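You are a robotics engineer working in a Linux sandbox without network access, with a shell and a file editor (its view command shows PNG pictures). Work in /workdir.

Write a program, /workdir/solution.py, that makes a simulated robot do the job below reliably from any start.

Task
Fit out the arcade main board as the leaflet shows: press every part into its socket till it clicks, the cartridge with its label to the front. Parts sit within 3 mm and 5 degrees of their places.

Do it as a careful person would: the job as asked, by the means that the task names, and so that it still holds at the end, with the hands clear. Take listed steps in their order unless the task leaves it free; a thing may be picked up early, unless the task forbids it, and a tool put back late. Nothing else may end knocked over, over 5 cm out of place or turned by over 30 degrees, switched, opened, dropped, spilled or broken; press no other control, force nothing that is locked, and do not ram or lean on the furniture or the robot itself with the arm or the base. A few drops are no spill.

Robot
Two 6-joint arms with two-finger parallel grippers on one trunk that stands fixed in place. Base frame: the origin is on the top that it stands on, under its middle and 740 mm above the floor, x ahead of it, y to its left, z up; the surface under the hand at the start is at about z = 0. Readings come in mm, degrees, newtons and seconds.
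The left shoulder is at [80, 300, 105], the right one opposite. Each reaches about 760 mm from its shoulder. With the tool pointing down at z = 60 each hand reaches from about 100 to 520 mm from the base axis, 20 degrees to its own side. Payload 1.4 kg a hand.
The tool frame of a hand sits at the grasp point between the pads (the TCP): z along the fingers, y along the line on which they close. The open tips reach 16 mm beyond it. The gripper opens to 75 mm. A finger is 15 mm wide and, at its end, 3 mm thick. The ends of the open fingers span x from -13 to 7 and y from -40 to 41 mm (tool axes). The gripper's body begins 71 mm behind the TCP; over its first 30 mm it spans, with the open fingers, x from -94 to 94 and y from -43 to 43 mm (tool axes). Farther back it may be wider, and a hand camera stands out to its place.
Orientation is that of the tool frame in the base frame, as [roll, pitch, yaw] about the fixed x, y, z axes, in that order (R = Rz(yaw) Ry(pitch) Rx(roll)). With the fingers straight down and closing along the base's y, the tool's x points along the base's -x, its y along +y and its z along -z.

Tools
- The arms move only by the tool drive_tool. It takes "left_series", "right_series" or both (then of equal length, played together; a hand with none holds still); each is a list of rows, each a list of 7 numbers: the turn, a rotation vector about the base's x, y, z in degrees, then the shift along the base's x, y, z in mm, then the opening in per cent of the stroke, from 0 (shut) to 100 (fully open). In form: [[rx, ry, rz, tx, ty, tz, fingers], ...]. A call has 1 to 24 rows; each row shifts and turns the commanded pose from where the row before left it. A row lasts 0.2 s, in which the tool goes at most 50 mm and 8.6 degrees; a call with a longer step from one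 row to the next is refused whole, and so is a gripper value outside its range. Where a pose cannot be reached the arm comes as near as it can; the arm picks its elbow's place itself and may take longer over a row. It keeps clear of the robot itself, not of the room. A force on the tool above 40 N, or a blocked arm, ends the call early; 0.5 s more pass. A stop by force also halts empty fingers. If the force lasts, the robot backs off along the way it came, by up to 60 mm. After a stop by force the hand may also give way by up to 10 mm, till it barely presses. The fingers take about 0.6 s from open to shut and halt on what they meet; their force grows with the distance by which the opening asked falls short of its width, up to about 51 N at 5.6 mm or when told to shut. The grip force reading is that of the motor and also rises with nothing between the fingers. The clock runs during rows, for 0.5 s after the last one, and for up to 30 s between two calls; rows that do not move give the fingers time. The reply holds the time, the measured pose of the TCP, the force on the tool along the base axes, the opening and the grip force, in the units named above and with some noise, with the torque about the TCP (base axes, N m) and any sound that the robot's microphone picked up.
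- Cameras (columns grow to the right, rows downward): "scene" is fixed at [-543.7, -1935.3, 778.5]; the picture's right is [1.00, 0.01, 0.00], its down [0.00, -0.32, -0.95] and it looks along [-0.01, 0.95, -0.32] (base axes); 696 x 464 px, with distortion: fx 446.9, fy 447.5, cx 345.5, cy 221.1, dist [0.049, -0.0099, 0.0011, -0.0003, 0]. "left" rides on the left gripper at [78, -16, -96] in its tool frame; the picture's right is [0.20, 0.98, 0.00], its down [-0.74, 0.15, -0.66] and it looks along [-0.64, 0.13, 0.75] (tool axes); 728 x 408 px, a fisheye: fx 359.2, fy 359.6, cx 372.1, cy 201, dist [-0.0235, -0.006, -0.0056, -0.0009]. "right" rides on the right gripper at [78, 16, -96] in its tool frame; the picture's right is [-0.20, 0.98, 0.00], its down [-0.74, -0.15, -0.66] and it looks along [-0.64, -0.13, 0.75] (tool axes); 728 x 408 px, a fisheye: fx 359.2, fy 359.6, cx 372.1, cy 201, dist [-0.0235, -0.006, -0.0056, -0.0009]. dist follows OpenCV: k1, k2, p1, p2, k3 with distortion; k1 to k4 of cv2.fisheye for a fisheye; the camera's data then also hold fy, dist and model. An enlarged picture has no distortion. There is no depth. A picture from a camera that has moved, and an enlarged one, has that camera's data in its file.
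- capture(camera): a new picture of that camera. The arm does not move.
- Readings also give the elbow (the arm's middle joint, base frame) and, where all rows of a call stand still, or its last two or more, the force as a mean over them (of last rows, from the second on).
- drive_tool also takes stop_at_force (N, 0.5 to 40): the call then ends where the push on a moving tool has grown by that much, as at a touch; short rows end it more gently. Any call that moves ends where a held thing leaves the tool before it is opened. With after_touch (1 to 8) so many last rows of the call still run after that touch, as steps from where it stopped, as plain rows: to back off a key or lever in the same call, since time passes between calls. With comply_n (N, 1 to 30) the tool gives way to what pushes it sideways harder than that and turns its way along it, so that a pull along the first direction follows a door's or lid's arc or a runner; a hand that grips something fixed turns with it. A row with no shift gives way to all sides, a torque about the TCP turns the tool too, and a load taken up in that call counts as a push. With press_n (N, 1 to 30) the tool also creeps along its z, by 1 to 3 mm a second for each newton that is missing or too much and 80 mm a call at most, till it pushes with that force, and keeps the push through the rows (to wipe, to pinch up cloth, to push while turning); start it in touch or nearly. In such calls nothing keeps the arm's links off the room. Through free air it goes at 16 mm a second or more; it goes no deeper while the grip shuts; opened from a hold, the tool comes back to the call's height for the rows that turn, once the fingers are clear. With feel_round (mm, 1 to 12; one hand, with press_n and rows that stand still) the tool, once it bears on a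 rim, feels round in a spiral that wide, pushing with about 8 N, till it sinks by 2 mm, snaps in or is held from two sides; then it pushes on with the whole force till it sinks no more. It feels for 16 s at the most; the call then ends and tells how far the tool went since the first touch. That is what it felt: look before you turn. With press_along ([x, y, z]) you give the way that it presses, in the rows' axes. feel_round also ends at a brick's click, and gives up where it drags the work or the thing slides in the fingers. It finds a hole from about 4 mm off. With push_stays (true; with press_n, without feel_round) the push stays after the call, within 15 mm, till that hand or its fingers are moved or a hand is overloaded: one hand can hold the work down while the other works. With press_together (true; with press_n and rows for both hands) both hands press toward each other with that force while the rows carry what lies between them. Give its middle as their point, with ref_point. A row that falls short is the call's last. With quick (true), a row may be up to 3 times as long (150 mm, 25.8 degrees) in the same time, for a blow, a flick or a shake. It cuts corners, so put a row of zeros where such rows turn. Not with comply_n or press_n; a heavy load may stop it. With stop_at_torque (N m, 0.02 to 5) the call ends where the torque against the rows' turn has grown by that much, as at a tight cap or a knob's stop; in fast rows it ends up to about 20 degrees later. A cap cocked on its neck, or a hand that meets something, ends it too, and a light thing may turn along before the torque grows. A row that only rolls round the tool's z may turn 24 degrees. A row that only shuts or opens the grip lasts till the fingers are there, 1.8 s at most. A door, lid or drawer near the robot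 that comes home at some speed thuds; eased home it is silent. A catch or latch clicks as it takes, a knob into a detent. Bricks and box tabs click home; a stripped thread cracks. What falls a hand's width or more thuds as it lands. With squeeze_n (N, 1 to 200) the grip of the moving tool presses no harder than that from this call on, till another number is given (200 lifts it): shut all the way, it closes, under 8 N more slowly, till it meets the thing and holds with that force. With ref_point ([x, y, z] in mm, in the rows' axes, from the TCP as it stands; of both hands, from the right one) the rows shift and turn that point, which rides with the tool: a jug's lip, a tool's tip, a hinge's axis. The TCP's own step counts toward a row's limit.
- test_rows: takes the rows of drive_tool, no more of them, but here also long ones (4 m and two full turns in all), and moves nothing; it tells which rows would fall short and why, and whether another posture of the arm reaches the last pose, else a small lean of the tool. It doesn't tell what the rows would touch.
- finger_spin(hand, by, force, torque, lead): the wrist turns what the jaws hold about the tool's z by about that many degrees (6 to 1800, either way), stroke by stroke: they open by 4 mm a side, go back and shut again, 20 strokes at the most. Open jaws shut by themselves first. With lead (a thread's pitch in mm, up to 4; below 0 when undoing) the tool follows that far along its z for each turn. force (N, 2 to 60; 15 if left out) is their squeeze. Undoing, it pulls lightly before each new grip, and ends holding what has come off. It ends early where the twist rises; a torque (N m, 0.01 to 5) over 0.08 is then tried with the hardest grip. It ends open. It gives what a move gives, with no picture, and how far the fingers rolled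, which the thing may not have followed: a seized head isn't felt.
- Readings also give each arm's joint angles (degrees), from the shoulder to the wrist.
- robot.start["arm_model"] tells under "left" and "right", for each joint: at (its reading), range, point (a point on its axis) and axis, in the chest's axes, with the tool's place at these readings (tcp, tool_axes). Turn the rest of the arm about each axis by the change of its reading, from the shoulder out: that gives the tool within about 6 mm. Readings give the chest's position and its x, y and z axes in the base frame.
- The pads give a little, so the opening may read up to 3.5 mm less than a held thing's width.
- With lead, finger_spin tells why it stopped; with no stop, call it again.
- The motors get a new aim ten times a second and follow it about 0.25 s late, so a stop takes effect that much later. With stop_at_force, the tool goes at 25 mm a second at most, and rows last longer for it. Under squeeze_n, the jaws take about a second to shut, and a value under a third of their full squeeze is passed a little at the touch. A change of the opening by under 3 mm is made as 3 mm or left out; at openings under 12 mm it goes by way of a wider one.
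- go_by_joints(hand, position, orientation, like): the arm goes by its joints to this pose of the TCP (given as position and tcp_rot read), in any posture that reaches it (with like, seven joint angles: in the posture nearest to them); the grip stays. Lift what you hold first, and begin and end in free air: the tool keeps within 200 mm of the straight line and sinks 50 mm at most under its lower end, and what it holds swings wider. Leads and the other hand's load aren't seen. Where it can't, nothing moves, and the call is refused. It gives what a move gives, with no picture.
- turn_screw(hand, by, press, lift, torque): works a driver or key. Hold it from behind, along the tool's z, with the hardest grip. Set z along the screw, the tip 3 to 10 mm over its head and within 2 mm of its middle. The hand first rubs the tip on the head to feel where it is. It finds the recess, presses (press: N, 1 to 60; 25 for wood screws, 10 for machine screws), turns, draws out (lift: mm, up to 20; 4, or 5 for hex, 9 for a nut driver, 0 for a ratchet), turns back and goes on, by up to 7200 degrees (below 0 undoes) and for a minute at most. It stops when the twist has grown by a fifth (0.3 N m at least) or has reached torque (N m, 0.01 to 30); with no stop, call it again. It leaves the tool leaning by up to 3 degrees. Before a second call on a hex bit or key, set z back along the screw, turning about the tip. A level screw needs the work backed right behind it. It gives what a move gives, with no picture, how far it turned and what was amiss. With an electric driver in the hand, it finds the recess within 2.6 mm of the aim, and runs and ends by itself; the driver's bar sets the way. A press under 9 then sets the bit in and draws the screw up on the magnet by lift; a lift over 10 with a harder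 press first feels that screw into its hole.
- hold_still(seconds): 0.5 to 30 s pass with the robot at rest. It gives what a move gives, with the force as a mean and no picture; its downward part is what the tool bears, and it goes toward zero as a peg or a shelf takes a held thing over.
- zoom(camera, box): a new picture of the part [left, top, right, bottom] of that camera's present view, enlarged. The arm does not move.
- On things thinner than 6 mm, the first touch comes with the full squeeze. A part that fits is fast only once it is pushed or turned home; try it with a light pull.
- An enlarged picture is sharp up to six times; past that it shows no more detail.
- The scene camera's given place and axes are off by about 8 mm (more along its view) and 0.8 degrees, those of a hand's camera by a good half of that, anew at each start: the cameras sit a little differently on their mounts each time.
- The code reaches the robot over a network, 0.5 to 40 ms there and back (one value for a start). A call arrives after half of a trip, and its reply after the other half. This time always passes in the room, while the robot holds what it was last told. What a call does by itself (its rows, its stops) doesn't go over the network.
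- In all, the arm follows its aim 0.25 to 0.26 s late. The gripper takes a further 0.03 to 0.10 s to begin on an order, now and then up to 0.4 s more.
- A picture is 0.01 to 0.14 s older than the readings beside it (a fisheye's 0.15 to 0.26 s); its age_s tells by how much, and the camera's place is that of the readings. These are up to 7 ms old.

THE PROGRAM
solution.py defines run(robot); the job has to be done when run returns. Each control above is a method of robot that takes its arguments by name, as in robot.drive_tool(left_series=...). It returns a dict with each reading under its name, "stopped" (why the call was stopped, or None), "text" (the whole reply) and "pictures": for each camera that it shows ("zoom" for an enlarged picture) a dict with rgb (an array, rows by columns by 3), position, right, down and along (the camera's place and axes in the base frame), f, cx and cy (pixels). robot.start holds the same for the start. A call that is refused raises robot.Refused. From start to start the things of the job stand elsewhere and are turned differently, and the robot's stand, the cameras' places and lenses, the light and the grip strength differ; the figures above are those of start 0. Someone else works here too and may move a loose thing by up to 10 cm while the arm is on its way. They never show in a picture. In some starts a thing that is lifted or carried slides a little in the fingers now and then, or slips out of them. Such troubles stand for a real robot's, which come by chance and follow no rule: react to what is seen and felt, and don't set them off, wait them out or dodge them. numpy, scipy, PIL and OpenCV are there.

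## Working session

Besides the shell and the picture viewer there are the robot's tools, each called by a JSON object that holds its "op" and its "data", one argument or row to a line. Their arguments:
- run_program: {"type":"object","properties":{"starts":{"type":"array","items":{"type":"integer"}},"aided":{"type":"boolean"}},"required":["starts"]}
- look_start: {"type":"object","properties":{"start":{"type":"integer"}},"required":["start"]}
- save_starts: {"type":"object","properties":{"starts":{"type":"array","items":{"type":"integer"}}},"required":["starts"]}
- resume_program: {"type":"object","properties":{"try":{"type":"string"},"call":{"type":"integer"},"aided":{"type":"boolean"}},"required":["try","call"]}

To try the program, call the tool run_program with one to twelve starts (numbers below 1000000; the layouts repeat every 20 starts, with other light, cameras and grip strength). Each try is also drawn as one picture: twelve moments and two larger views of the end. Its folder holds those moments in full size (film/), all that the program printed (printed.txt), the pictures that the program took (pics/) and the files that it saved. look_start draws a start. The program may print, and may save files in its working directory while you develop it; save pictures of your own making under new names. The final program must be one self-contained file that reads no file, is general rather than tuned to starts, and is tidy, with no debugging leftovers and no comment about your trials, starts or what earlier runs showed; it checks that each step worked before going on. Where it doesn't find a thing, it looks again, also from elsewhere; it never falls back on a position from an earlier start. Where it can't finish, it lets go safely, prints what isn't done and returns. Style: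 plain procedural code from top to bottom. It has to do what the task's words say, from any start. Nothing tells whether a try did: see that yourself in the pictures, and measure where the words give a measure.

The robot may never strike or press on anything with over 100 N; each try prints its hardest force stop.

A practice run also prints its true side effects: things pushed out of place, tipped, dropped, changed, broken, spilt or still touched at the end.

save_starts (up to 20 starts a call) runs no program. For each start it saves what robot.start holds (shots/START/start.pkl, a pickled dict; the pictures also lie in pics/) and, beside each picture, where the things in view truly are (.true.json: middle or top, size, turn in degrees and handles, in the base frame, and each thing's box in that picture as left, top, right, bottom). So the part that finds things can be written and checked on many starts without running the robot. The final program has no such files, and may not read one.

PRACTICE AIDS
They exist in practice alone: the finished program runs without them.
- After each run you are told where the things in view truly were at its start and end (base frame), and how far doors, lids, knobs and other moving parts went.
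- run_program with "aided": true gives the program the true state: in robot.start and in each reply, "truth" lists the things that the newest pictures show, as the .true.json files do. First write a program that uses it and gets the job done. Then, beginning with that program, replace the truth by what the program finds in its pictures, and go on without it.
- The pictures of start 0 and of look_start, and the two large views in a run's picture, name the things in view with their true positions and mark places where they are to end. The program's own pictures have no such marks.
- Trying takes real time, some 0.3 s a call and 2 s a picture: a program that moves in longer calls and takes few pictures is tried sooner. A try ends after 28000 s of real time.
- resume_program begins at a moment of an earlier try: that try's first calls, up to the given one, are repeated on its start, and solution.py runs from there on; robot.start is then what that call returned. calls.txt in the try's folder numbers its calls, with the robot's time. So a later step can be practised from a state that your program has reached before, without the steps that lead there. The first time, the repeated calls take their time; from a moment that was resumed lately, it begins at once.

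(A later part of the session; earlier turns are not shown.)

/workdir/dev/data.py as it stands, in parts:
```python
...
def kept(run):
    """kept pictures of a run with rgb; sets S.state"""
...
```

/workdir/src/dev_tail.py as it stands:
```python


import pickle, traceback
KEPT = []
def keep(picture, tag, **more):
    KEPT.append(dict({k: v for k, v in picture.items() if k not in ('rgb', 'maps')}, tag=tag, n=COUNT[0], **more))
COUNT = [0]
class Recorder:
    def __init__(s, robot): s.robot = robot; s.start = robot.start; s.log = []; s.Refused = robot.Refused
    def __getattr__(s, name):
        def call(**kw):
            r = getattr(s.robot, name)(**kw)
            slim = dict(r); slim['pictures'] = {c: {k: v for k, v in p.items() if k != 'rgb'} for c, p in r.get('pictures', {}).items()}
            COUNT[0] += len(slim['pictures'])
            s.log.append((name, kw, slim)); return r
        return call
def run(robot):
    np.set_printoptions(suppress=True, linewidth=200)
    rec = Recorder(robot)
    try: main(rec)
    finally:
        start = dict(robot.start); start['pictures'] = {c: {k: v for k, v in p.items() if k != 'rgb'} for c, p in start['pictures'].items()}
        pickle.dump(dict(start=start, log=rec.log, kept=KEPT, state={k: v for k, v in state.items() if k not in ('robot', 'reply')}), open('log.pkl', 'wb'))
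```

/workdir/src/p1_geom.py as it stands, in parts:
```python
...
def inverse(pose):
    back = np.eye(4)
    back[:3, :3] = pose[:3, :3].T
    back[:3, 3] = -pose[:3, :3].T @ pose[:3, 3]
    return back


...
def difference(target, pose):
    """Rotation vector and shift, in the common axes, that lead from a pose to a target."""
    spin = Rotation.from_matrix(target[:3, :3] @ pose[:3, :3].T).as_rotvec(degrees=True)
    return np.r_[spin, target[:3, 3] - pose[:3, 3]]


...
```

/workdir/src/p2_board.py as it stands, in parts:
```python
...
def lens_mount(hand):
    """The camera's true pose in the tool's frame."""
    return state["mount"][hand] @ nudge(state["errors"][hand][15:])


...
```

View /workdir/v/a.png

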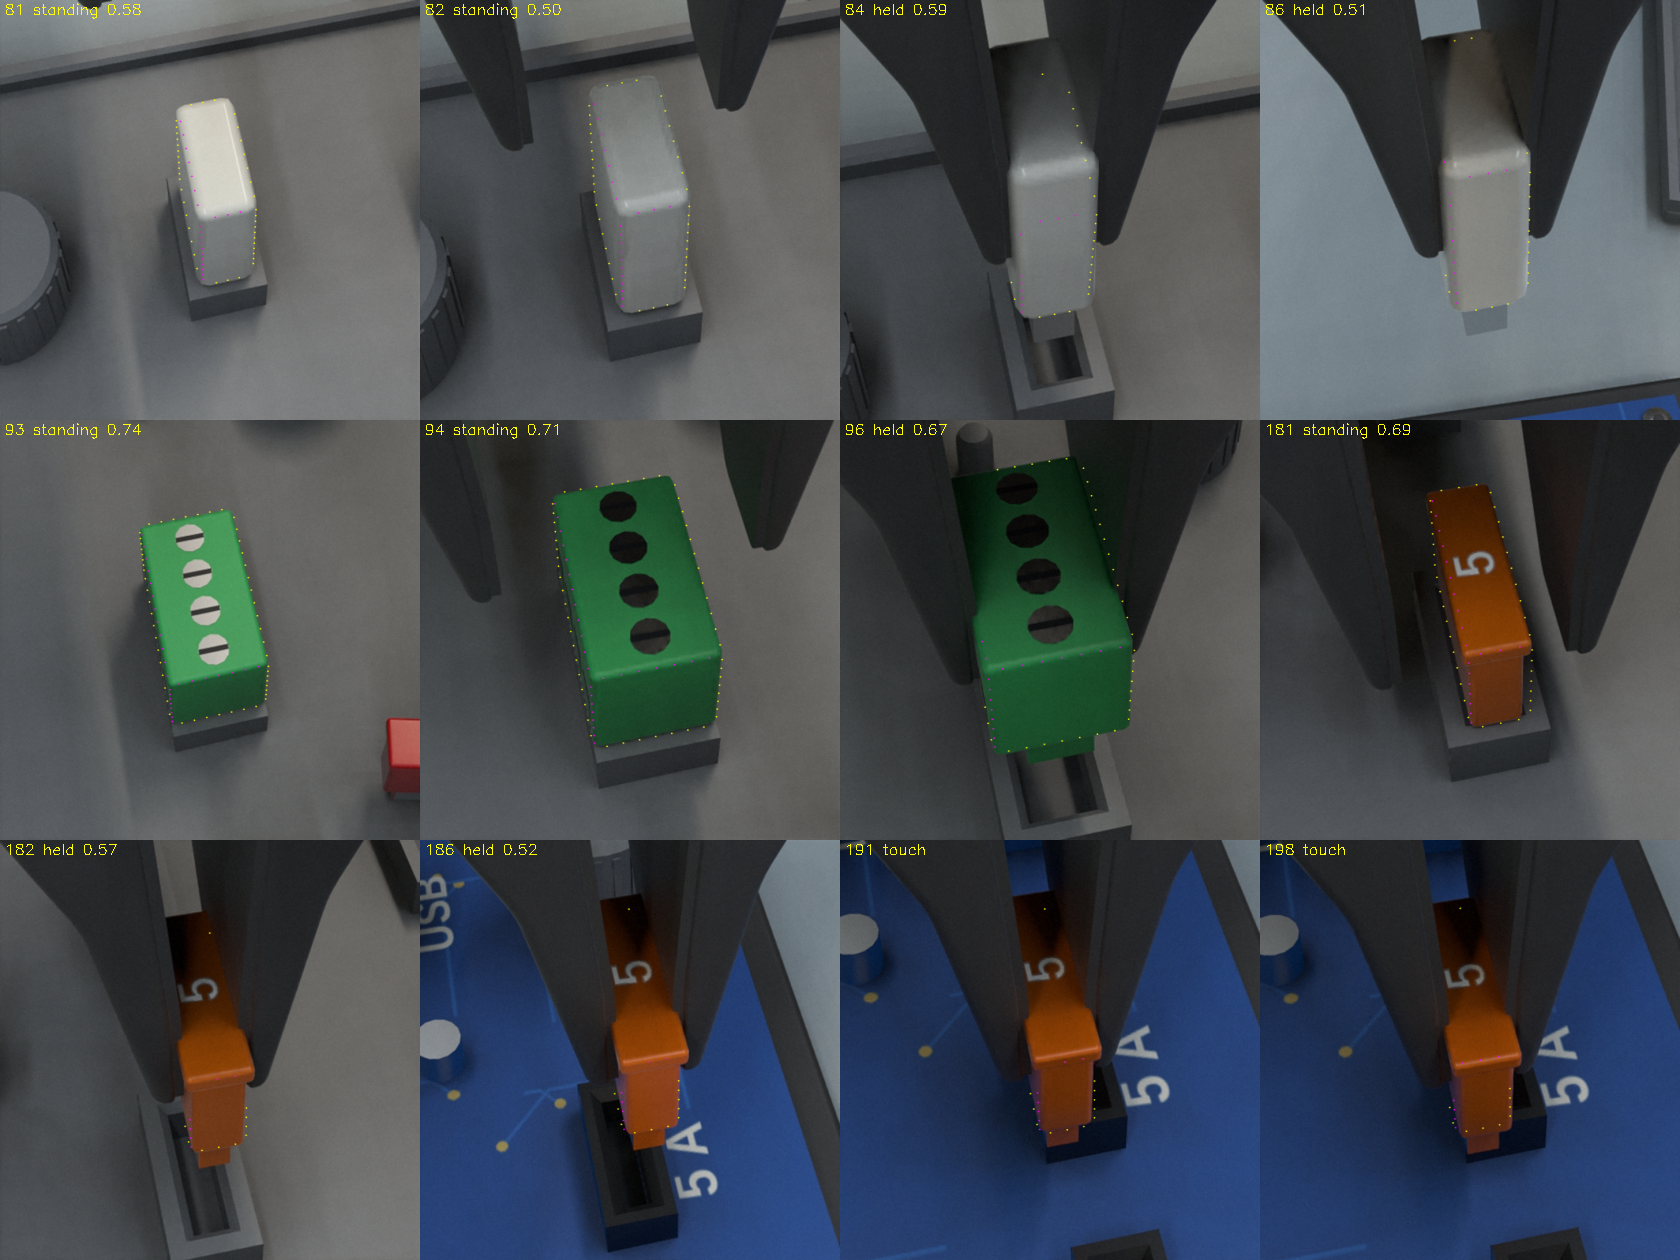

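```bash
cd /workdir/dev; python3 - <<'E'
from data import *
for run in ('014_start40','014_start41'):
    K,L=kept(run)
    out=[]
    for i,k in enumerate(K):
        d=S.difference(S.inverse(k['tool'])@k['camera'],S.lens_mount(k['hand']))
        out.append((k['tag'],k['hand'],d))
    for tag in ('standing','held','board','seated'):
        for h in S.SIDE:
            D=np.array([d for t,hh,d in out if t==tag and hh==h]);print(run,tag,h,len(D),'rms',np.sqrt((D**2).mean(0)),'max',abs(D).max(0))
z=[r for n,kw,r in L['log'] if n=='zoom'][50];print(list(z),z['text'][:600]);print({k:v for k,v in z['pictures']['zoom'].items()})
for i in (96,98,100,109,111,113,121,133,135): print(i,K[i]['tag'],out[i][2],S.difference(S.inverse(K[i]['tool'])@K[i]['pose'],np.eye(4))[3:])
E
```

```text
014_start40 standing left 18 rms [0.14 0.06 0.03 0.54 0.56 0.14] max [0.19 0.09 0.06 0.82 0.81 0.34]
014_start40 standing right 27 rms [0.06 0.08 0.03 0.66 0.69 0.15] max [0.15 0.13 0.06 1.36 0.99 0.28]
014_start40 held left 16 rms [0.14 0.05 0.03 0.47 0.58 0.16] max [0.19 0.09 0.07 0.79 0.84 0.31]
014_start40 held right 27 rms [0.05 0.08 0.04 0.61 0.75 0.2 ] max [0.09 0.17 0.09 1.08 1.15 0.4 ]
014_start40 board left 34 rms [0.14 0.05 0.03 0.5  0.56 0.16] max [0.19 0.1  0.06 0.82 0.84 0.41]
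014_start40 board right 51 rms [0.04 0.09 0.04 0.53 0.76 0.18] max [0.08 0.15 0.08 0.92 1.04 0.42]
014_start40 seated left 5 rms [0.13 0.05 0.04 0.52 0.55 0.09] max [0.17 0.08 0.06 0.82 0.96 0.12]
014_start40 seated right 9 rms [0.04 0.08 0.04 0.42 0.84 0.26] max [0.07 0.13 0.07 0.76 1.15 0.52]
014_start41 standing left 15 rms [0.12 0.04 0.04 1.14 0.23 0.16] max [0.17 0.06 0.07 1.55 0.35 0.4 ]
014_start41 standing right 33 rms [0.08 0.09 0.03 0.23 0.99 0.22] max [0.14 0.14 0.06 0.6  1.29 0.44]
014_start41 held left 16 rms [0.08 0.07 0.04 0.67 0.65 0.3 ] max [0.15 0.15 0.06 1.36 1.3  1.02]
014_start41 held right 57 rms [0.06 0.07 0.05 0.95 0.5  0.19] max [0.11 0.13 0.16 2.38 1.15 0.38]
014_start41 board left 29 rms [0.04 0.06 0.05 0.32 0.83 0.15] max [0.12 0.12 0.1  0.77 1.51 0.3 ]
014_start41 board right 129 rms [0.05 0.06 0.04 1.   0.26 0.22] max [0.12 0.12 0.09 1.57 0.69 0.5 ]
014_start41 seated left 5 rms [0.05 0.06 0.06 0.37 0.83 0.14] max [0.07 0.07 0.09 0.75 1.28 0.22]
014_start41 seated right 8 rms [0.05 0.06 0.07 1.05 0.35 0.28] max [0.09 0.09 0.14 1.34 0.68 0.52]
['stopped', 'text', '1.44 times; it has an f, cx and cy of its own', 'pictures'] 1.44 times; it has an f, cx and cy of its own
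{'position': array([206.5, -45.8, 140.5]), 'right': array([ 0.92,  0.39, -0.03]), 'down': array([ 0.25, -0.52,  0.81]), 'along': array([ 0.3 , -0.76, -0.58]), 'f': 518.2, 'cx': 364.1, 'cy': 437.1, 'age_s': 0.195}
96 held [ 0.08 -0.13 -0.02  0.13  1.15  0.03] [-1.94  1.12 27.9 ]
98 held [-0.03 -0.05  0.01  0.99 -0.35  0.21] [ 1.19  0.4  26.26]
100 held [-0.06 -0.12  0.03  1.12 -0.18  0.16] [ 0.68  0.37 26.6 ]
109 held [-0.   -0.07  0.09 -0.18  1.07  0.01] [-1.77  1.11 28.02]
111 held [-0.1  -0.01  0.05  1.13 -0.74 -0.  ] [ 1.27 -0.06 26.86]
113 held [-0.01 -0.11  0.05  1.02 -0.03  0.35] [ 0.85  0.35 27.19]
121 held [ 0.11 -0.03  0.02  0.09  1.06 -0.11] [-0.56  1.04 31.33]
133 held [ 0.05 -0.04 -0.03  0.44  0.92  0.25] [ 0.47  0.86 31.02]
135 held [-0.06 -0.01  0.05  1.22 -0.43 -0.03] [ 1.55  0.01 29.24]
```

```bash
cd /workdir/src; wc -l *.py; cat build.sh; cat p0_head.py p1_geom.py
```

```text
   23 dev_tail.py
    6 ed.py
   96 p0_head.py
  302 p1_geom.py
  265 p2_board.py
   43 p3_tray.py
  285 p4_parts.py
  136 p5_look.py
  196 p6_plan.py
  242 p7_work.py
   55 t_dither.py
   98 t_drag.py
   79 t_survey.py
 1826 total
#!/bin/sh
cd /workdir/src; cat p0_head.py p1_geom.py p2_board.py p3_tray.py p4_parts.py "$@" dev_tail.py > ../solution.py; python3 -m py_compile ../solution.py
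"""Fit out the arcade main board: every part pressed into its socket, in the leaflet's order.

Lengths are in mm, angles in degrees, forces in N.  A pose is a 4 x 4 matrix in the base frame.
The yellow vias of the board tell where a hand's camera truly is; from them the program learns
the errors of both arms, and it aims each part by a picture that shows part and board together.
"""
import itertools

import cv2
import numpy as np
from scipy.optimize import least_squares
from scipy.spatial import ConvexHull, cKDTree
from scipy.spatial.transform import Rotation

# ---------------------------------------------------------------------------------------------
# The robot

SIDE = {"left": 1, "right": -1}
JOINT_LOW = np.array([-140.0, -85.0, -86.0, -176.0, -86.0, -117.0])
JOINT_HIGH = np.array([140.0, 115.0, 83.0, -3.0, 86.0, 117.0])
# Degrees by which each joint gives way to one N m.
JOINT_GIVE = np.array([0.72, 0.74, 0.82, 6.5, 6.4, 5.7])
# Degrees of command that each joint's friction swallows, and a shake that dies away through them.
STICTION = np.array([0.25, 0.7, -0.7, 0.35, 0.35, 0.35])
SHAKE = (2.3, -2.0, 1.7, -1.4, 1.2, -1.0, 0.8, -0.6)
CLEAR_HEIGHT = 90.0
STROKE = 75.0
TIP = 16.0
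# Sections of a finger: height along the tool's z, least x, thickness.
FINGER = np.array([(16, -5.5, 2.5), (0, -22, 7), (-16, -40, 11), (-38, -71, 17), (-55, -95, 29)])
# Errors of an arm: joint zeros (6), sag of joints 2 to 5 per N m (4), lean and shift of its
# foot (2 + 3), turn and shift of its camera (3 + 3).
ERROR_MEAN = np.r_[np.zeros(6), 0.02, 0.1, 0.8, 0.7, np.zeros(11)]
ERROR_SPREAD = np.r_[[2.0] * 6, 0.05, 0.08, 0.3, 0.3, 0.8, 0.8, [1.0] * 3, [0.3] * 3, [3.0] * 3]

# ---------------------------------------------------------------------------------------------
# The board: origin in the middle of its blue face, x to the right, y to the back

PCB_TOP = 15.6
VIAS = np.array([
    (-107.75, 51.54), (-102.90, -24.80), (-92.05, 43.49), (-84.48, 36.69), (-82.03, -0.63),
    (-81.73, -54.67), (-72.44, -43.36), (-57.50, -69.86), (-57.19, 48.65), (-57.17, 52.07),
    (-54.16, -5.63), (-53.52, 23.65), (-53.47, -42.82), (-42.73, -33.21), (-42.32, 12.62),
    (-36.30, 38.20), (-20.73, 64.06), (-17.31, -43.21), (-14.88, -37.37), (-8.84, 30.86),
    (-5.31, -73.65), (-1.86, -55.06), (-0.44, -34.79), (7.70, -41.78), (8.38, 25.58),
    (10.72, 49.11), (12.38, 44.48), (17.26, 39.56), (21.22, -10.64), (22.82, -23.66),
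    (29.55, -21.66), (38.97, -4.93), (40.26, 44.34), (51.54, 22.90), (53.23, -40.48),
    (55.54, 45.34), (57.94, 61.29), (58.07, -49.07), (58.68, 13.61), (61.67, 58.86),
    (62.53, -35.01), (62.94, 52.45), (62.96, -3.43), (69.66, -23.35), (75.93, -62.61),
    (75.95, -65.25), (80.48, -7.37), (83.52, -11.64), (84.24, -23.94), (100.47, -45.62),
    (100.74, -39.60), (101.05, -59.78), (106.07, -8.02), (107.65, 37.88), (108.30, 72.44),
    (116.21, 13.34), (119.15, -11.22)])
BOARD_HALF = np.array([128.0, 88.0])
TRAY_HALF = np.array([85.0, 98.0])
TRAY_FLOOR = 5.0

# The sockets in the leaflet's order: the part that each takes, its x and y, and the heights of
# its floor and its mouth.
SOCKETS = {
    "CPU": ("heat sink", -10, -3, 0.8, 4.8),
    "SOUND": ("sound card", -88, -8, 0.8, 5.8),
    "RAM 2": ("memory card", -78, 30, 0.8, 5.8),
    "RAM 1": ("memory card", -78, 62, 0.8, 5.8),
    "GAME": ("cartridge", 24, 58, 0.8, 11.8),
    "USB": ("dongle", 96, -26, 0.8, 8.8),
    "KEYS": ("plug", 96, 56, 0.8, 6.8),
    "STICK": ("plug", 96, 14, 0.8, 6.8),
    "K1": ("relay", -98, -54, 0.8, 6.8),
    "K2": ("relay", -62, -54, 0.8, 6.8),
    "K3": ("relay", -26, -54, 0.8, 6.8),
    "VOL": ("knob", 90, -60, 7.0, 17.0),
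    "5 A": ("orange fuse", 46, -56, 0.8, 6.8),
    "10 A": ("red fuse", 12, -56, 0.8, 6.8),
}

# ---------------------------------------------------------------------------------------------
# The parts: origin in the middle of the foot, x along the long side, the front towards -y.
# half: half length and width of the body, which reaches from low to top; edge: its rounding;
# foot: half length and width below the body; tips: height at which the fingertips hold it;
# hue: range of its colour; mark: dark spots that only the front has.

KINDS = {
    "heat sink": dict(half=(20, 20), low=0, top=24, edge=0, foot=(20, 20), tips=9, hue="striped"),
    "sound card": dict(half=(21, 0.8), low=0, top=36, edge=0, foot=(21, 0.8), tips=16, hue=(-20, 11)),
    "memory card": dict(half=(34, 0.8), low=0, top=31, edge=0, foot=(34, 0.8), tips=14, hue=(100, 170)),
    "cartridge": dict(half=(28, 6), low=12, top=62, edge=1.5, foot=(26, 4), tips=38, hue=(36, 65),
                      mark=[(x, z) for x in (-19, -16, 16, 19) for z in (33, 39, 45)]),
    "dongle": dict(half=(8.5, 4), low=11, top=35, edge=1.5, foot=(6, 2.3), tips=18, hue="white"),
    "plug": dict(half=(12, 7), low=7, top=23, edge=0.6, foot=(10, 3.5), tips=10, hue=(100, 170),
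                 mark=[(x, 14) for x in (-8.4, -2.8, 2.8, 8.4)]),
    "relay": dict(half=(11, 9), low=7, top=29, edge=1.0, foot=(8, 6), tips=13, hue=(205, 245)),
    "knob": dict(half=(10, 10), low=0, top=18, edge=1.0, foot=(10, 10), tips=5, hue="dark"),
    "orange fuse": dict(half=(10, 3), low=8, top=21, edge=0.3, foot=(7.5, 1.6), tips=10, hue=(11, 36)),
    "red fuse": dict(half=(10, 3), low=8, top=21, edge=0.3, foot=(7.5, 1.6), tips=10, hue=(-20, 11)),
}
TRAY_KINDS = {"left": list(KINDS)[:4], "right": list(KINDS)[4:]}

# What the program knows at present; run() fills it.
state = {}


# ---------------------------------------------------------------------------------------------
# Poses

def turn(axis, angle):
    """The pose turned by an angle about axis 0, 1 or 2."""
    c, s = np.cos(np.radians(angle)), np.sin(np.radians(angle))
    i, j = (axis + 1) % 3, (axis + 2) % 3
    pose = np.eye(4)
    pose[i, i], pose[i, j], pose[j, i], pose[j, j] = c, -s, s, c
    return pose


def shift(x, y, z):
    pose = np.eye(4)
    pose[:3, 3] = x, y, z
    return pose


def nudge(step):
    """The pose of a rotation vector and a shift, given as six numbers."""
    pose = shift(*step[3:6])
    pose[:3, :3] = cv2.Rodrigues(np.radians(np.asarray(step[:3], float)))[0]
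    return pose


def inverse(pose):
    back = np.eye(4)
    back[:3, :3] = pose[:3, :3].T
    back[:3, 3] = -pose[:3, :3].T @ pose[:3, 3]
    return back


def place(pose, points):
    return np.asarray(points, float) @ pose[:3, :3].T + pose[:3, 3]


def difference(target, pose):
    """Rotation vector and shift, in the common axes, that lead from a pose to a target."""
    spin = Rotation.from_matrix(target[:3, :3] @ pose[:3, :3].T).as_rotvec(degrees=True)
    return np.r_[spin, target[:3, 3] - pose[:3, 3]]


def moved(pose, step):
    """The pose after a step as difference() gives it."""
    result = pose.copy()
    result[:3, :3] = nudge(step)[:3, :3] @ pose[:3, :3]
    result[:3, 3] += step[3:]
    return result


def heading(pose):
    return np.degrees(np.arctan2(pose[1, 0], pose[0, 0]))


def wrap(angle):
    return (angle + 180.0) % 360.0 - 180.0


def level(x, y, z, yaw):
    return shift(x, y, z) @ turn(2, yaw)


DOWN = turn(1, 180.0)


# ---------------------------------------------------------------------------------------------
# The arms: ideal chain, and the errors between what the motors read and what is true

def chain(hand, q):
    """The tool's pose at these joint angles, and the frames of the joints."""
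    frames = [shift(60, 300 * SIDE[hand], 0) @ turn(2, q[0])]
    for link, axis, angle in (((20, 0, 105), 1, q[1]), ((0, 0, 264), 1, q[2]),
                              ((245, 0, 60), 1, q[3]), ((0, 0, -73.9), 0, q[4]),
                              ((0, 0, 0), 2, q[5])):
        joint = turn(axis, angle)
        joint[:3, 3] = link
        frames.append(frames[-1] @ joint)
    return frames[-1] @ shift(-44, 0, -166.4) @ DOWN, frames


def joints(hand, pose):
    """Joint angles for a tool pose, and about how many degrees they keep from their ends."""
    wrist = pose[:3, 3] - 44 * pose[:3, 0] - 166.4 * pose[:3, 2] - (60, 300 * SIDE[hand], 105)
    swing = np.arctan2(wrist[1], wrist[0])
    axes = turn(2, -np.degrees(swing))[:3, :3] @ pose[:3, :3]
    pitch = np.arctan2(axes[2, 2], axes[0, 2])
    out = np.hypot(wrist[0], wrist[1]) - 20 - 73.9 * np.cos(pitch)
    up = wrist[2] - 73.9 * np.sin(pitch)
    span = np.hypot(out, up)
    upper = np.arctan2(up, out) + np.arccos(np.clip((6071 + span ** 2) / (528 * span), -1, 1))
    fore = np.arctan2(up - 264 * np.sin(upper), out - 264 * np.cos(upper)) - np.arctan2(60, 245)
    ahead = np.array([np.sin(pitch), 0, -np.cos(pitch)])
    roll = np.arctan2(ahead @ axes[:, 1], ahead @ axes[:, 0])
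    q = np.degrees([swing, np.pi / 2 - upper, upper - fore - np.pi / 2, fore - pitch - np.pi / 2,
                    np.arcsin(np.clip(axes[1, 2], -1, 1)), roll])
    return q, min((q - JOINT_LOW).min(), (JOINT_HIGH - q).min(), (510 - span) / 2)


def posture(hand, reading):
    """Joint angles, ideal pose and the torques of the arm's weight at joints 2 to 5."""
    q = joints(hand, reading)[0]
    ideal, frames = chain(hand, q)
    at = [frame[:3, 3] for frame in frames]
    masses = [(1, 1.0, (at[1] + at[2]) / 2), (2, 1.0, (at[2] + at[3]) / 2), (2, 0.5, at[3]),
              (4, 0.5, at[4]), (4, 0.7, at[4] + 85 * ideal[:3, 2])]
    load = np.zeros(4)
    for j, axis in ((1, 1), (2, 1), (3, 1), (4, 0)):
        lever = sum(mass * (point - at[j]) for link, mass, point in masses if link >= j)
        load[j - 1] = 0.00981 * (lever[0] * frames[j][1, axis] - lever[1] * frames[j][0, axis])
    return q, ideal, load


def arm_error(hand, stance, errors):
    """The motion that takes a pose as read to the true one, in a posture."""
    q, ideal, load = stance
    bent = q + errors[:6]
    bent[1:5] += errors[6:10] * load
    foot = shift(60, 300 * SIDE[hand], 0)
    lean = foot @ nudge(np.r_[errors[10:12], 0, errors[12:15]]) @ inverse(foot)
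    return lean @ chain(hand, bent)[0] @ inverse(ideal)


def reading(hand):
    reply = state["reply"]
    pose = shift(*reply[hand + "_position"])
    pose[:3, :3] = Rotation.from_euler("xyz", reply[hand + "_tcp_rot"], degrees=True).as_matrix()
    return pose


def truly(hand, read):
    return arm_error(hand, posture(hand, read), state["errors"][hand]) @ read


def tool(hand):
    """Where the tool truly is."""
    return truly(hand, reading(hand))


def reading_for(hand, pose):
    """What the motors must read for the tool to be truly at this pose."""
    read = pose
    for _ in range(3):
        read = inverse(arm_error(hand, posture(hand, read), state["errors"][hand])) @ pose
    return read


def reach(hand, pose):
    """Degrees to spare at a true pose; below zero it is out of reach."""
    q, spare = joints(hand, pose)
    if spare < -12 or spare > 25:
        return spare
    return joints(hand, reading_for(hand, pose))[1]


def bent(hand, pose, change):
    """The pose after a small change of the joint angles."""
    q = joints(hand, pose)[0]
    return moved(pose, difference(chain(hand, q + change)[0], chain(hand, q)[0]))


def strained(hand, read, point, force, twist=0.0):
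    """The command that makes the soft joints, at this reading, exert a force through a point."""
    frames = chain(hand, joints(hand, read)[0])[1]
    axes = np.array([frame[:3, axis] for frame, axis in zip(frames, (2, 1, 1, 1, 0, 2))])
    moments = np.cross(point - np.array([frame[:3, 3] for frame in frames]), force) / 1000
    torques = (axes * (moments + (0, 0, twist))).sum(1)
    return bent(hand, read, torques * JOINT_GIVE)


def eased(hand, pose, spare=4.0):
    """The pose, leaned about the TCP no more than it takes to bring it within reach."""
    out = np.degrees(np.arctan2(pose[1, 3] - 300 * SIDE[hand], pose[0, 3] - 60))
    axis, leaned = -turn(2, out)[:3, 1], pose
    for lean in range(0, 46, 3):
        leaned = moved(pose, np.r_[lean * axis, 0, 0, 0])
        q = joints(hand, leaned)[0]
        if q[3] < JOINT_HIGH[3] - spare and q[2] > JOINT_LOW[2] + 28:
            break
    return leaned


# ---------------------------------------------------------------------------------------------
# Moving

def drive(hand, commands, length=30.0, **options):
    """Leads the commanded pose through a list of poses; tells whether it got to the end."""
    opening = float(np.clip(100 * state["opening"][hand] / STROKE, 0, 100))
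    steps = []
    for before, after in zip([state["command"][hand], *commands], commands):
        step = difference(after, before)
        count = int(max(np.linalg.norm(step[3:]) / length, np.linalg.norm(step[:3]) / 7.5)) + 1
        steps += [step / count] * count
    for first in range(0, len(steps), 24):
        rows = [[*map(float, step), opening] for step in steps[first:first + 24]]
        reply = state["robot"].drive_tool(**{hand + "_series": rows}, **options)
        state["reply"] = reply
        state["clicked"] |= any(line.startswith("heard") and ("snap" in line or "click" in line)
                                for line in reply["text"].splitlines())
        for line in reply["text"].splitlines():  #D
            if line.startswith("heard"): print("      ", line)  #D
        if reply["stopped"] or "out of reach" in reply["text"]:
            state["command"][hand] = reading(hand)
            print("   DRIVE", [l for l in reply["text"].splitlines() if not l.startswith(("left_", "right_", "clock", "chest"))])  #D
            return False
    state["command"][hand] = commands[-1]
    return True


def command_for(hand, pose):
    """The command that brings the tool to rest at a true pose."""
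    return bent(hand, reading_for(hand, pose), state["slack"][hand])


def sweep(hand, start, end):
    """Poses between two others, evenly spaced in the joints and never sagging."""
    first, last = joints(hand, start)[0], joints(hand, end)[0]
    count = int(max(np.abs(last - first).max() / 6, np.linalg.norm((end - start)[:3, 3]) / 25)) + 1
    poses = []
    for share in np.arange(1, count) / count:
        pose = chain(hand, first + (last - first) * share)[0]
        pose[2, 3] = max(pose[2, 3], start[2, 3] + (end - start)[2, 3] * share)
        poses.append(eased(hand, pose, 1.0))
    return poses


def settle(hand, pose, by_way_of=()):
    """Brings the tool to rest at a true pose near by, or at the end of a list of commands.

    A last small shake frees the joints from their friction, so that they stop in one place.
    """
    end = command_for(hand, pose)
    if not drive(hand, [*by_way_of, end, *(bent(hand, end, size * STICTION) for size in SHAKE), end]):
        return False
    slack = joints(hand, end)[0] - joints(hand, reading(hand))[0]
    if np.abs(slack).max() < 2.5:
        state["slack"][hand] = 0.35 * state["slack"][hand] + 0.65 * slack
    return True


def jiggle(hand, end, length, twist=0.0, stay=2):
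    """Leads the command straight to another with a quiver that keeps joints and parts from sticking."""
    start = state["command"][hand]
    step, quiver = difference(end, start), STICTION + (0, 0, 0, 0, 0, twist)
    count = int(np.linalg.norm(step[3:]) / length) + 1
    return drive(hand, [bent(hand, moved(start, step * min((i + 1) / count, 1)), (-1) ** i * quiver)
                        for i in range(count + stay)] + [end])


def glide(hand, pose, length=15.0):
    """Moves the tool along a straight line to a true pose."""
    return drive(hand, [command_for(hand, pose)], length)


def set_opening(hand, width):
    state["opening"][hand] = width
    return drive(hand, [state["command"][hand]] * 3)


def grip_width(hand):
    return state["reply"][hand + "_grip_width"]


def facing(hand, x, y, z, roll=0.0, lean=0.0, side=0.0):
    """Tool pose whose heading is counted from the line out of the arm's foot."""
    out = np.degrees(np.arctan2(y - 300 * SIDE[hand], x - 60))
    return shift(x, y, z) @ turn(2, out) @ turn(1, -lean) @ turn(0, side) @ turn(2, roll) @ DOWN


def overhead(hand, pose):
    """The reachable pose over another at which fingers and load clear everything."""
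    points = [(x, y, TIP) for x in (-6, 6) for y in (-40, 40)] + [(-95, 0, -55)]
    if state["held"][hand]:
        points += list(place(state["held"][hand]["in hand"], part_corners(state["held"][hand]["kind"])))
    above = eased(hand, pose)
    for _ in range(3):
        rise = above[2, 3] - pose[2, 3] + max(CLEAR_HEIGHT - place(above, points)[:, 2].min(), 0)
        above = eased(hand, shift(0, 0, rise) @ pose)
    return above


def fly(hand, pose, opening=None):
    """Goes up, across and down to a true pose; the fingers take a new opening at the top."""
    here = tool(hand)
    if opening is not None and opening > state["opening"][hand] and here[2, 3] < CLEAR_HEIGHT:
        if not drive(hand, [command_for(hand, overhead(hand, here))]):
            return False
    if opening is not None:
        state["opening"][hand] = opening
    start, end = overhead(hand, here), overhead(hand, pose)
    way = [start, *sweep(hand, start, end), end] if np.abs(difference(pose, here)).max() > 12 else []
    if end[2, 3] > pose[2, 3] + 30 and way:
        way.append(eased(hand, shift(0, 0, 25) @ pose))
    return settle(hand, pose, [command_for(hand, each) for each in way])


def park(hand):
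    return fly(hand, facing(hand, 230, 400 * SIDE[hand], 140))
```

```bash
cd /workdir/src; cat p2_board.py p3_tray.py
```

```text
# ---------------------------------------------------------------------------------------------
# Pictures

def with_pose(hand, picture):
    """Adds to a picture the camera's pose as read and as it truly is."""
    u, _, v = np.linalg.svd(np.array([picture["right"], picture["down"], picture["along"]]).T)
    read = shift(*picture["position"])
    read[:3, :3] = u @ v
    picture = dict(picture, hand=hand, read=read, stance=posture(hand, reading(hand)),
                   tool=tool(hand), width=grip_width(hand))
    picture["camera"] = camera_pose(picture, state["errors"][hand])
    return picture


def camera_pose(picture, errors):
    return arm_error(picture["hand"], picture["stance"], errors) @ picture["read"] @ nudge(errors[15:])


def lens_mount(hand):
    """The camera's true pose in the tool's frame."""
    return state["mount"][hand] @ nudge(state["errors"][hand][15:])


def through_fisheye(lens, rays):
    angle = np.arctan2(np.hypot(rays[..., 0], rays[..., 1]), rays[..., 2])
    bent = angle * (1 + sum(k * angle ** (2 * i + 2) for i, k in enumerate(lens["dist"])))
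    scale = bent / np.maximum(np.hypot(rays[..., 0], rays[..., 1]), 1e-9)
    return rays[..., :2] * scale[..., None] * (lens["f"], lens["fy"]) + (lens["cx"], lens["cy"])


def pixels(picture, points):
    """Where points, given in the camera's frame, show in a picture."""
    if picture.get("model") == "fisheye":
        return through_fisheye(picture, points)
    depth = np.maximum(points[..., 2:], 1e-3)
    return points[..., :2] / depth * picture["f"] + (picture["cx"], picture["cy"])


def on_plane(picture, spots, height, camera=None):
    """The points at a height that show at these spots of an enlarged picture."""
    camera = picture["camera"] if camera is None else camera
    rays = np.c_[(spots - (picture["cx"], picture["cy"])) / picture["f"], np.ones(len(spots))]
    rays = rays @ camera[:3, :3].T
    return camera[:3, 3] + rays * ((height - camera[2, 3]) / np.minimum(rays[:, 2], -1e-3))[:, None]


def sample(image, spots):
    return cv2.remap(image, spots[..., 0].astype(np.float32), spots[..., 1].astype(np.float32),
                     cv2.INTER_LINEAR, borderMode=cv2.BORDER_REPLICATE)


def wide_picture(hand):
    return with_pose(hand, state["robot"].capture(camera=hand)["pictures"][hand])


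def zoom(hand, right, down, half):
    """An enlarged picture round a direction; all three are tangents of angles off the axis."""
    lens = state["robot"].start["pictures"][hand]
    height, width = lens["rgb"].shape[:2]
    down = max(down, -0.52)
    ends = through_fisheye(lens, np.array([[right - half, down, 1], [right + half, down, 1]]))
    row = float(np.clip(ends[:, 1].mean(), 10, height - 11))
    left = float(np.clip(ends[0, 0], 0, width - 61))
    box = [left, row - 10, float(np.clip(ends[1, 0], left + 60, width - 1)), row + 10]
    reply = state["robot"].zoom(camera=hand, box=[int(round(value)) for value in box])
    return with_pose(hand, reply["pictures"]["zoom"])


def zoom_on(hand, points, least=0.17, most=0.8):
    """An enlarged picture that shows these points."""
    seen = place(inverse(tool(hand) @ lens_mount(hand)), points)
    tangents = np.clip(seen[:, :2] / np.maximum(seen[:, 2:], 10), -1.3, 1.3)
    low, high = tangents.min(0), tangents.max(0)
    half = max((high - low).max() / 2, -0.52 - low[1])
    return zoom(hand, *(low + high) / 2, np.clip(half, least, most))


# ---------------------------------------------------------------------------------------------
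# Finding the board by its vias

def find_vias(picture):
    """Middles of the small yellow dots on blue, in pixels."""
    rgb = picture["rgb"].astype(np.float32)
    size = len(rgb)
    middle = on_plane(picture, np.array([[size / 2, size / 2]]), PCB_TOP)[0]
    radius = np.clip(0.75 * picture["f"] / place(inverse(picture["camera"]), middle)[2], 1.2, 12)
    light = cv2.GaussianBlur(rgb.mean(2), (0, 0), 8) + 15
    yellow = cv2.GaussianBlur(0.7 * rgb[..., 0] + 0.3 * rgb[..., 1] - rgb[..., 2], (0, 0), 0.5 * radius)
    half = int(2.2 * radius) + 2
    ground = cv2.morphologyEx(yellow, cv2.MORPH_OPEN,
                              cv2.getStructuringElement(cv2.MORPH_ELLIPSE, (2 * half + 1,) * 2))
    dots = (yellow - ground) / light
    peaks = (dots == cv2.dilate(dots, np.ones((half + 1 | 1,) * 2))) & (dots > 0.3)
    peaks &= (ground < -0.2 * light) & (yellow > 0.15 * ground)
    half += 1
    rows, columns = np.mgrid[-half:half + 1, -half:half + 1]
    found = []
    for v, u in zip(*np.nonzero(peaks)):
        if min(u, v) < half or max(u, v) >= size - half:
            continue
        patch = dots[v - half:v + half + 1, u - half:u + half + 1] / dots[v, u]
        labels = cv2.connectedComponents((patch > 0.4).astype(np.uint8))[1]
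        dot = labels == labels[half, half]
        if dot[1:-1, 1:-1].sum() == dot.sum():
            weight = np.clip(patch - 0.4, 0, 0.3) * dot
            found.append((u + (weight * columns).sum() / weight.sum(),
                          v + (weight * rows).sum() / weight.sum()))
    return np.array(found).reshape(-1, 2)


def guess_board_poses(points):
    """Level poses of the board that bring many vias near these points, the best first."""
    seen, known = points[:, 0] + 1j * points[:, 1], VIAS[:, 0] + 1j * VIAS[:, 1]
    a, b = np.nonzero(~np.eye(len(known), dtype=bool))
    pairs = [(i, j) for i, j in itertools.combinations(range(len(seen)), 2)
             if 20 < abs(seen[i] - seen[j]) < 70]
    tree, guesses = cKDTree(VIAS), []
    for i, j in pairs[::len(pairs) // 25 + 1]:
        factor = (known[b] - known[a]) / (seen[j] - seen[i])
        fits = np.abs(np.abs(factor) - 1) < 0.14
        mapped = known[a][fits, None] + factor[fits, None] * (seen - seen[i])
        miss, nearest = tree.query(np.dstack([mapped.real, mapped.imag]))
        allowed = 0.8 + 0.04 * np.abs(seen - (seen[i] + seen[j]) / 2)
        score = np.clip(1 - (miss / allowed) ** 2, 0, 1).sum(1)
        for k in np.argsort(-score)[:1]:
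            guesses.append((score[k], miss[k] < allowed, nearest[k], -np.angle(factor[fits][k], deg=True)))
    for _, hit, nearest, yaw in sorted(guesses, key=lambda guess: -guess[0])[:4]:
        pose = turn(2, yaw)
        pose[:2, 3] = (points[hit] - place(pose, np.c_[VIAS[nearest[hit]], np.zeros(hit.sum())]))[:, :2].mean(0)
        yield shift(0, 0, PCB_TOP) @ pose, hit, nearest


def fit_board(picture, spots, pose, hit, nearest, trust):
    """Fits the board's pose to matched vias and takes in further ones; gives pose and count."""
    view, tree = inverse(picture["camera"]), cKDTree(VIAS)
    for allowed in (3.0, 1.5, 0.8, 0.4, 0.4):
        if hit.sum() < 4:
            return pose, 0
        vias = np.c_[VIAS[nearest[hit]], np.zeros(hit.sum())]

        def misfit(step):
            trial = pose @ nudge(step)
            off = pixels(picture, place(view @ trial, vias)) - spots[hit]
            return np.r_[off.ravel(), trust * trial[2, :2] * 57.3, trust * 0.2 * (trial[2, 3] - PCB_TOP)]

        pose = pose @ nudge(least_squares(misfit, np.zeros(6), loss="soft_l1", f_scale=allowed / 2).x)
        miss, nearest = tree.query(on_plane(picture, spots, 0, inverse(pose) @ picture["camera"])[:, :2])
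        hit = miss < allowed
    return pose, len(set(nearest[hit]))


def see_board(picture):
    """The board's pose as this picture shows it, or None; counts the vias in picture["vias"]."""
    spots = find_vias(picture)
    picture["vias"] = 0
    if len(spots) < 4:
        return None
    points = on_plane(picture, spots, PCB_TOP)
    trust = 0.5 if state["calibrated"][picture["hand"]] else 0.02
    if state["board"] is not None:
        miss, nearest = cKDTree(VIAS).query(place(inverse(state["board"]), points)[:, :2])
        pose, count = fit_board(picture, spots, state["board"], miss < 3.5, nearest, trust)
        if count >= max(5, 0.4 * len(spots)) or count >= 9:
            picture["vias"] = count
            return pose
    for guess in guess_board_poses(points):
        pose, count = fit_board(picture, spots, *guess, trust)
        if count >= max(7, 0.3 * len(spots)):
            picture["vias"] = count
            return pose
    return None


def levelled(pose, height):
    return level(pose[0, 3], pose[1, 3], height, heading(pose))


def blue_patch(picture):
    """Middle of the largest blue patch on the bench, or None."""
    grid = np.stack(np.meshgrid(np.arange(60, 560, 3.0), np.arange(-400, 400, 3.0), [PCB_TOP]), -1)[:, :, 0]
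    spots = pixels(picture, place(inverse(picture["camera"]), grid))
    height, width = picture["rgb"].shape[:2]
    rgb = sample(picture["rgb"], spots).astype(float)
    blue = (rgb[..., 2] > 1.5 * rgb[..., 0] + 10) & (rgb[..., 2] > 1.15 * rgb[..., 1])
    blue &= (spots > 0).all(2) & (spots < (width, height)).all(2)
    blue = cv2.morphologyEx(blue.astype(np.uint8), cv2.MORPH_CLOSE, np.ones((5, 5)))
    count, labels, stats, _ = cv2.connectedComponentsWithStats(blue)
    if count < 2 or stats[1:, 4].max() < 900:
        return None
    return grid[labels == 1 + stats[1:, 4].argmax()].mean(0)


# ---------------------------------------------------------------------------------------------
# Learning the errors of the arms

def note_view(picture, board):
    """Keeps a sight of the board for fit_arms(); a new spell begins where the board has moved."""
    if state["board"] is not None and np.linalg.norm((board - state["board"])[:2, 3]) > 18:
        state["spell"] += 1
    state["board"] = levelled(board, PCB_TOP)
    state["views"].append(dict(hand=picture["hand"], stance=picture["stance"], read=picture["read"],
                               board=inverse(picture["camera"]) @ board, spell=state["spell"]))


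def fit_arms():
    """Finds the errors that make the board lie level and still in all views."""
    views, hands, size = state["views"], list(SIDE), len(ERROR_MEAN)
    remembered = {}

    def boards(hand, errors):
        key = hand, errors.tobytes()
        if key not in remembered:
            remembered[key] = {i: camera_pose(view, errors) @ view["board"]
                               for i, view in enumerate(views) if view["hand"] == hand}
        return remembered[key]

    def misfit(both):
        errors = dict(zip(hands, both.reshape(2, size)))
        seen = {**boards("left", errors["left"]), **boards("right", errors["right"])}
        terms = [(errors[hand] - ERROR_MEAN) / ERROR_SPREAD for hand in hands]
        for i, view in enumerate(views):
            terms.append(np.r_[seen[i][2, :2] * 57.3 / 0.07, (seen[i][2, 3] - PCB_TOP) / 0.3])
            if i and views[i - 1]["spell"] == view["spell"]:
                drift = np.r_[(seen[i] - seen[i - 1])[:2, 3] / 0.5,
                              wrap(heading(seen[i]) - heading(seen[i - 1])) / 0.15]
                terms.append(drift / (1 + (drift @ drift) / state["doubt"] ** 2) ** 0.4)
        for hand, tips in state["tips"].items():
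            sight = place(inverse(state["mount"][hand] @ nudge(errors[hand][15:])), fingertips(hand))
            terms.append((sight[:, :2] / sight[:, 2:] - tips).ravel() / 0.002)
        return np.concatenate(terms)

    both = np.r_[state["errors"]["left"], state["errors"]["right"]]
    for state["doubt"] in (40.0, 6.0):
        both = least_squares(misfit, both, x_scale=np.tile(ERROR_SPREAD, 2), max_nfev=6).x
    state["errors"] = dict(zip(hands, both.reshape(2, size)))
    state["board"] = levelled(camera_pose(views[-1], state["errors"][views[-1]["hand"]]) @ views[-1]["board"], PCB_TOP)
    return misfit(both)


def fingertips(hand):
    """The corners of the open fingers that stand out farthest in the hand's pictures."""
    return [(5.0, y - 1.2 * SIDE[hand], 15.6) for y in (-38.7, 38.7)]


def find_fingertips(hand, pictures):
    """Directions of the open fingertips, which alone stay dark while the background changes."""
    picture = pictures[0]
    brightest = cv2.GaussianBlur(np.max([each["rgb"].max(2) for each in pictures], 0).astype(np.float32), (0, 0), 1)
    tips = []
    for u, v in pixels(picture, place(inverse(lens_mount(hand)), fingertips(hand))).astype(int):
        half = int(0.11 * picture["f"])
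        patch = brightest[v - half:v + half, u - half:u + half]
        dark, bright = np.percentile(patch[-half // 2:], 5), np.percentile(patch[:half], 40)
        _, labels, stats, _ = cv2.connectedComponentsWithStats((patch < 0.6 * dark + 0.4 * bright).astype(np.uint8))
        touching = [k for k in set(labels[-1]) if k]
        if not touching or bright < dark + 25:
            return None
        rows, columns = np.nonzero(labels == max(touching, key=lambda k: stats[k, 4]))
        end = rows < rows.min() + 0.005 * picture["f"]
        if rows.min() == 0:
            return None
        tips.append((u - half + columns[end].mean(), v - half + rows.min() - 0.5))
    return (np.array(tips) - (picture["cx"], picture["cy"])) / picture["f"]


# ---------------------------------------------------------------------------------------------
# Finding the trays

def from_above(picture, height, xs, ys):
    """The picture laid out on a level grid, and where it shows that grid at all."""
    grid = np.stack(np.meshgrid(xs, ys, [height], indexing="ij"), -1)[:, :, 0]
    seen = place(inverse(picture["camera"]), grid)
    spots = pixels(picture, seen)
    rows, columns = picture["rgb"].shape[:2]
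    shown = (spots > 2).all(2) & (spots < (columns - 3, rows - 3)).all(2) & (seen[..., 2] > 20)
    return grid, sample(picture["rgb"], spots).astype(np.float32), shown


def see_tray(hand, pictures):
    """The level pose of the grey rectangle on a hand's side, or None."""
    xs, ys = np.arange(30.0, 630, 1.5), np.arange(-300.0, 300, 1.5) + 290 * SIDE[hand]
    slopes = []
    for picture in pictures:
        grid, rgb, shown = from_above(picture, 8.0, xs, ys)
        if state["board"] is not None:
            shown &= (np.abs(place(inverse(state["board"]), grid)[..., :2]) > (131, 91)).any(2)
        light = np.log(cv2.GaussianBlur(rgb.mean(2), (0, 0), 0.7) + 10)
        shown = cv2.erode(shown.astype(np.uint8), np.ones((5, 5)))
        slopes.append(np.dstack(np.gradient(light)) * shown[..., None])
    best, middle = (0.0, None), (len(xs) - 1) / 2
    long, short = (np.round((TRAY_HALF[::-1] - 1.5) / 1.5)).astype(int)
    for yaw in np.arange(-90.0, 90, 1.5):
        warp = cv2.getRotationMatrix2D((middle, middle), -yaw, 1)
        turned = np.array([cv2.warpAffine(slope @ turn(2, yaw)[:2, :2].astype(np.float32), warp, slope.shape[:2])
                           for slope in slopes])
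        edges = np.tanh((np.abs(turned) - 1.5 * np.abs(turned[..., ::-1])).clip(0).max(0) / 0.05)
        ends = cv2.blur(cv2.GaussianBlur(edges[..., 0], (0, 0), 1.5), (2 * short, 1))
        sides = cv2.blur(cv2.GaussianBlur(edges[..., 1], (0, 0), 1.5), (1, 2 * long))
        score = sum(np.sqrt(np.roll(lines, sign * half, axis).clip(0)) for sign in (1, -1)
                    for lines, half, axis in ((ends, long, 0), (sides, short, 1))) / 4
        at = np.unravel_index(score.argmax(), score.shape)
        if score[at] > best[0]:
            offset = turn(2, yaw)[:2, :2] @ (np.array(at) - middle) * 1.5
            best = score[at], level(xs.mean() + offset[0], ys.mean() + offset[1], 0, yaw - 90)
    print("tray", best[0].round(2), best[1][:2, 3].round(1), round(heading(best[1])))  #D
    return best[1] if best[0] > 0.76 else None
```

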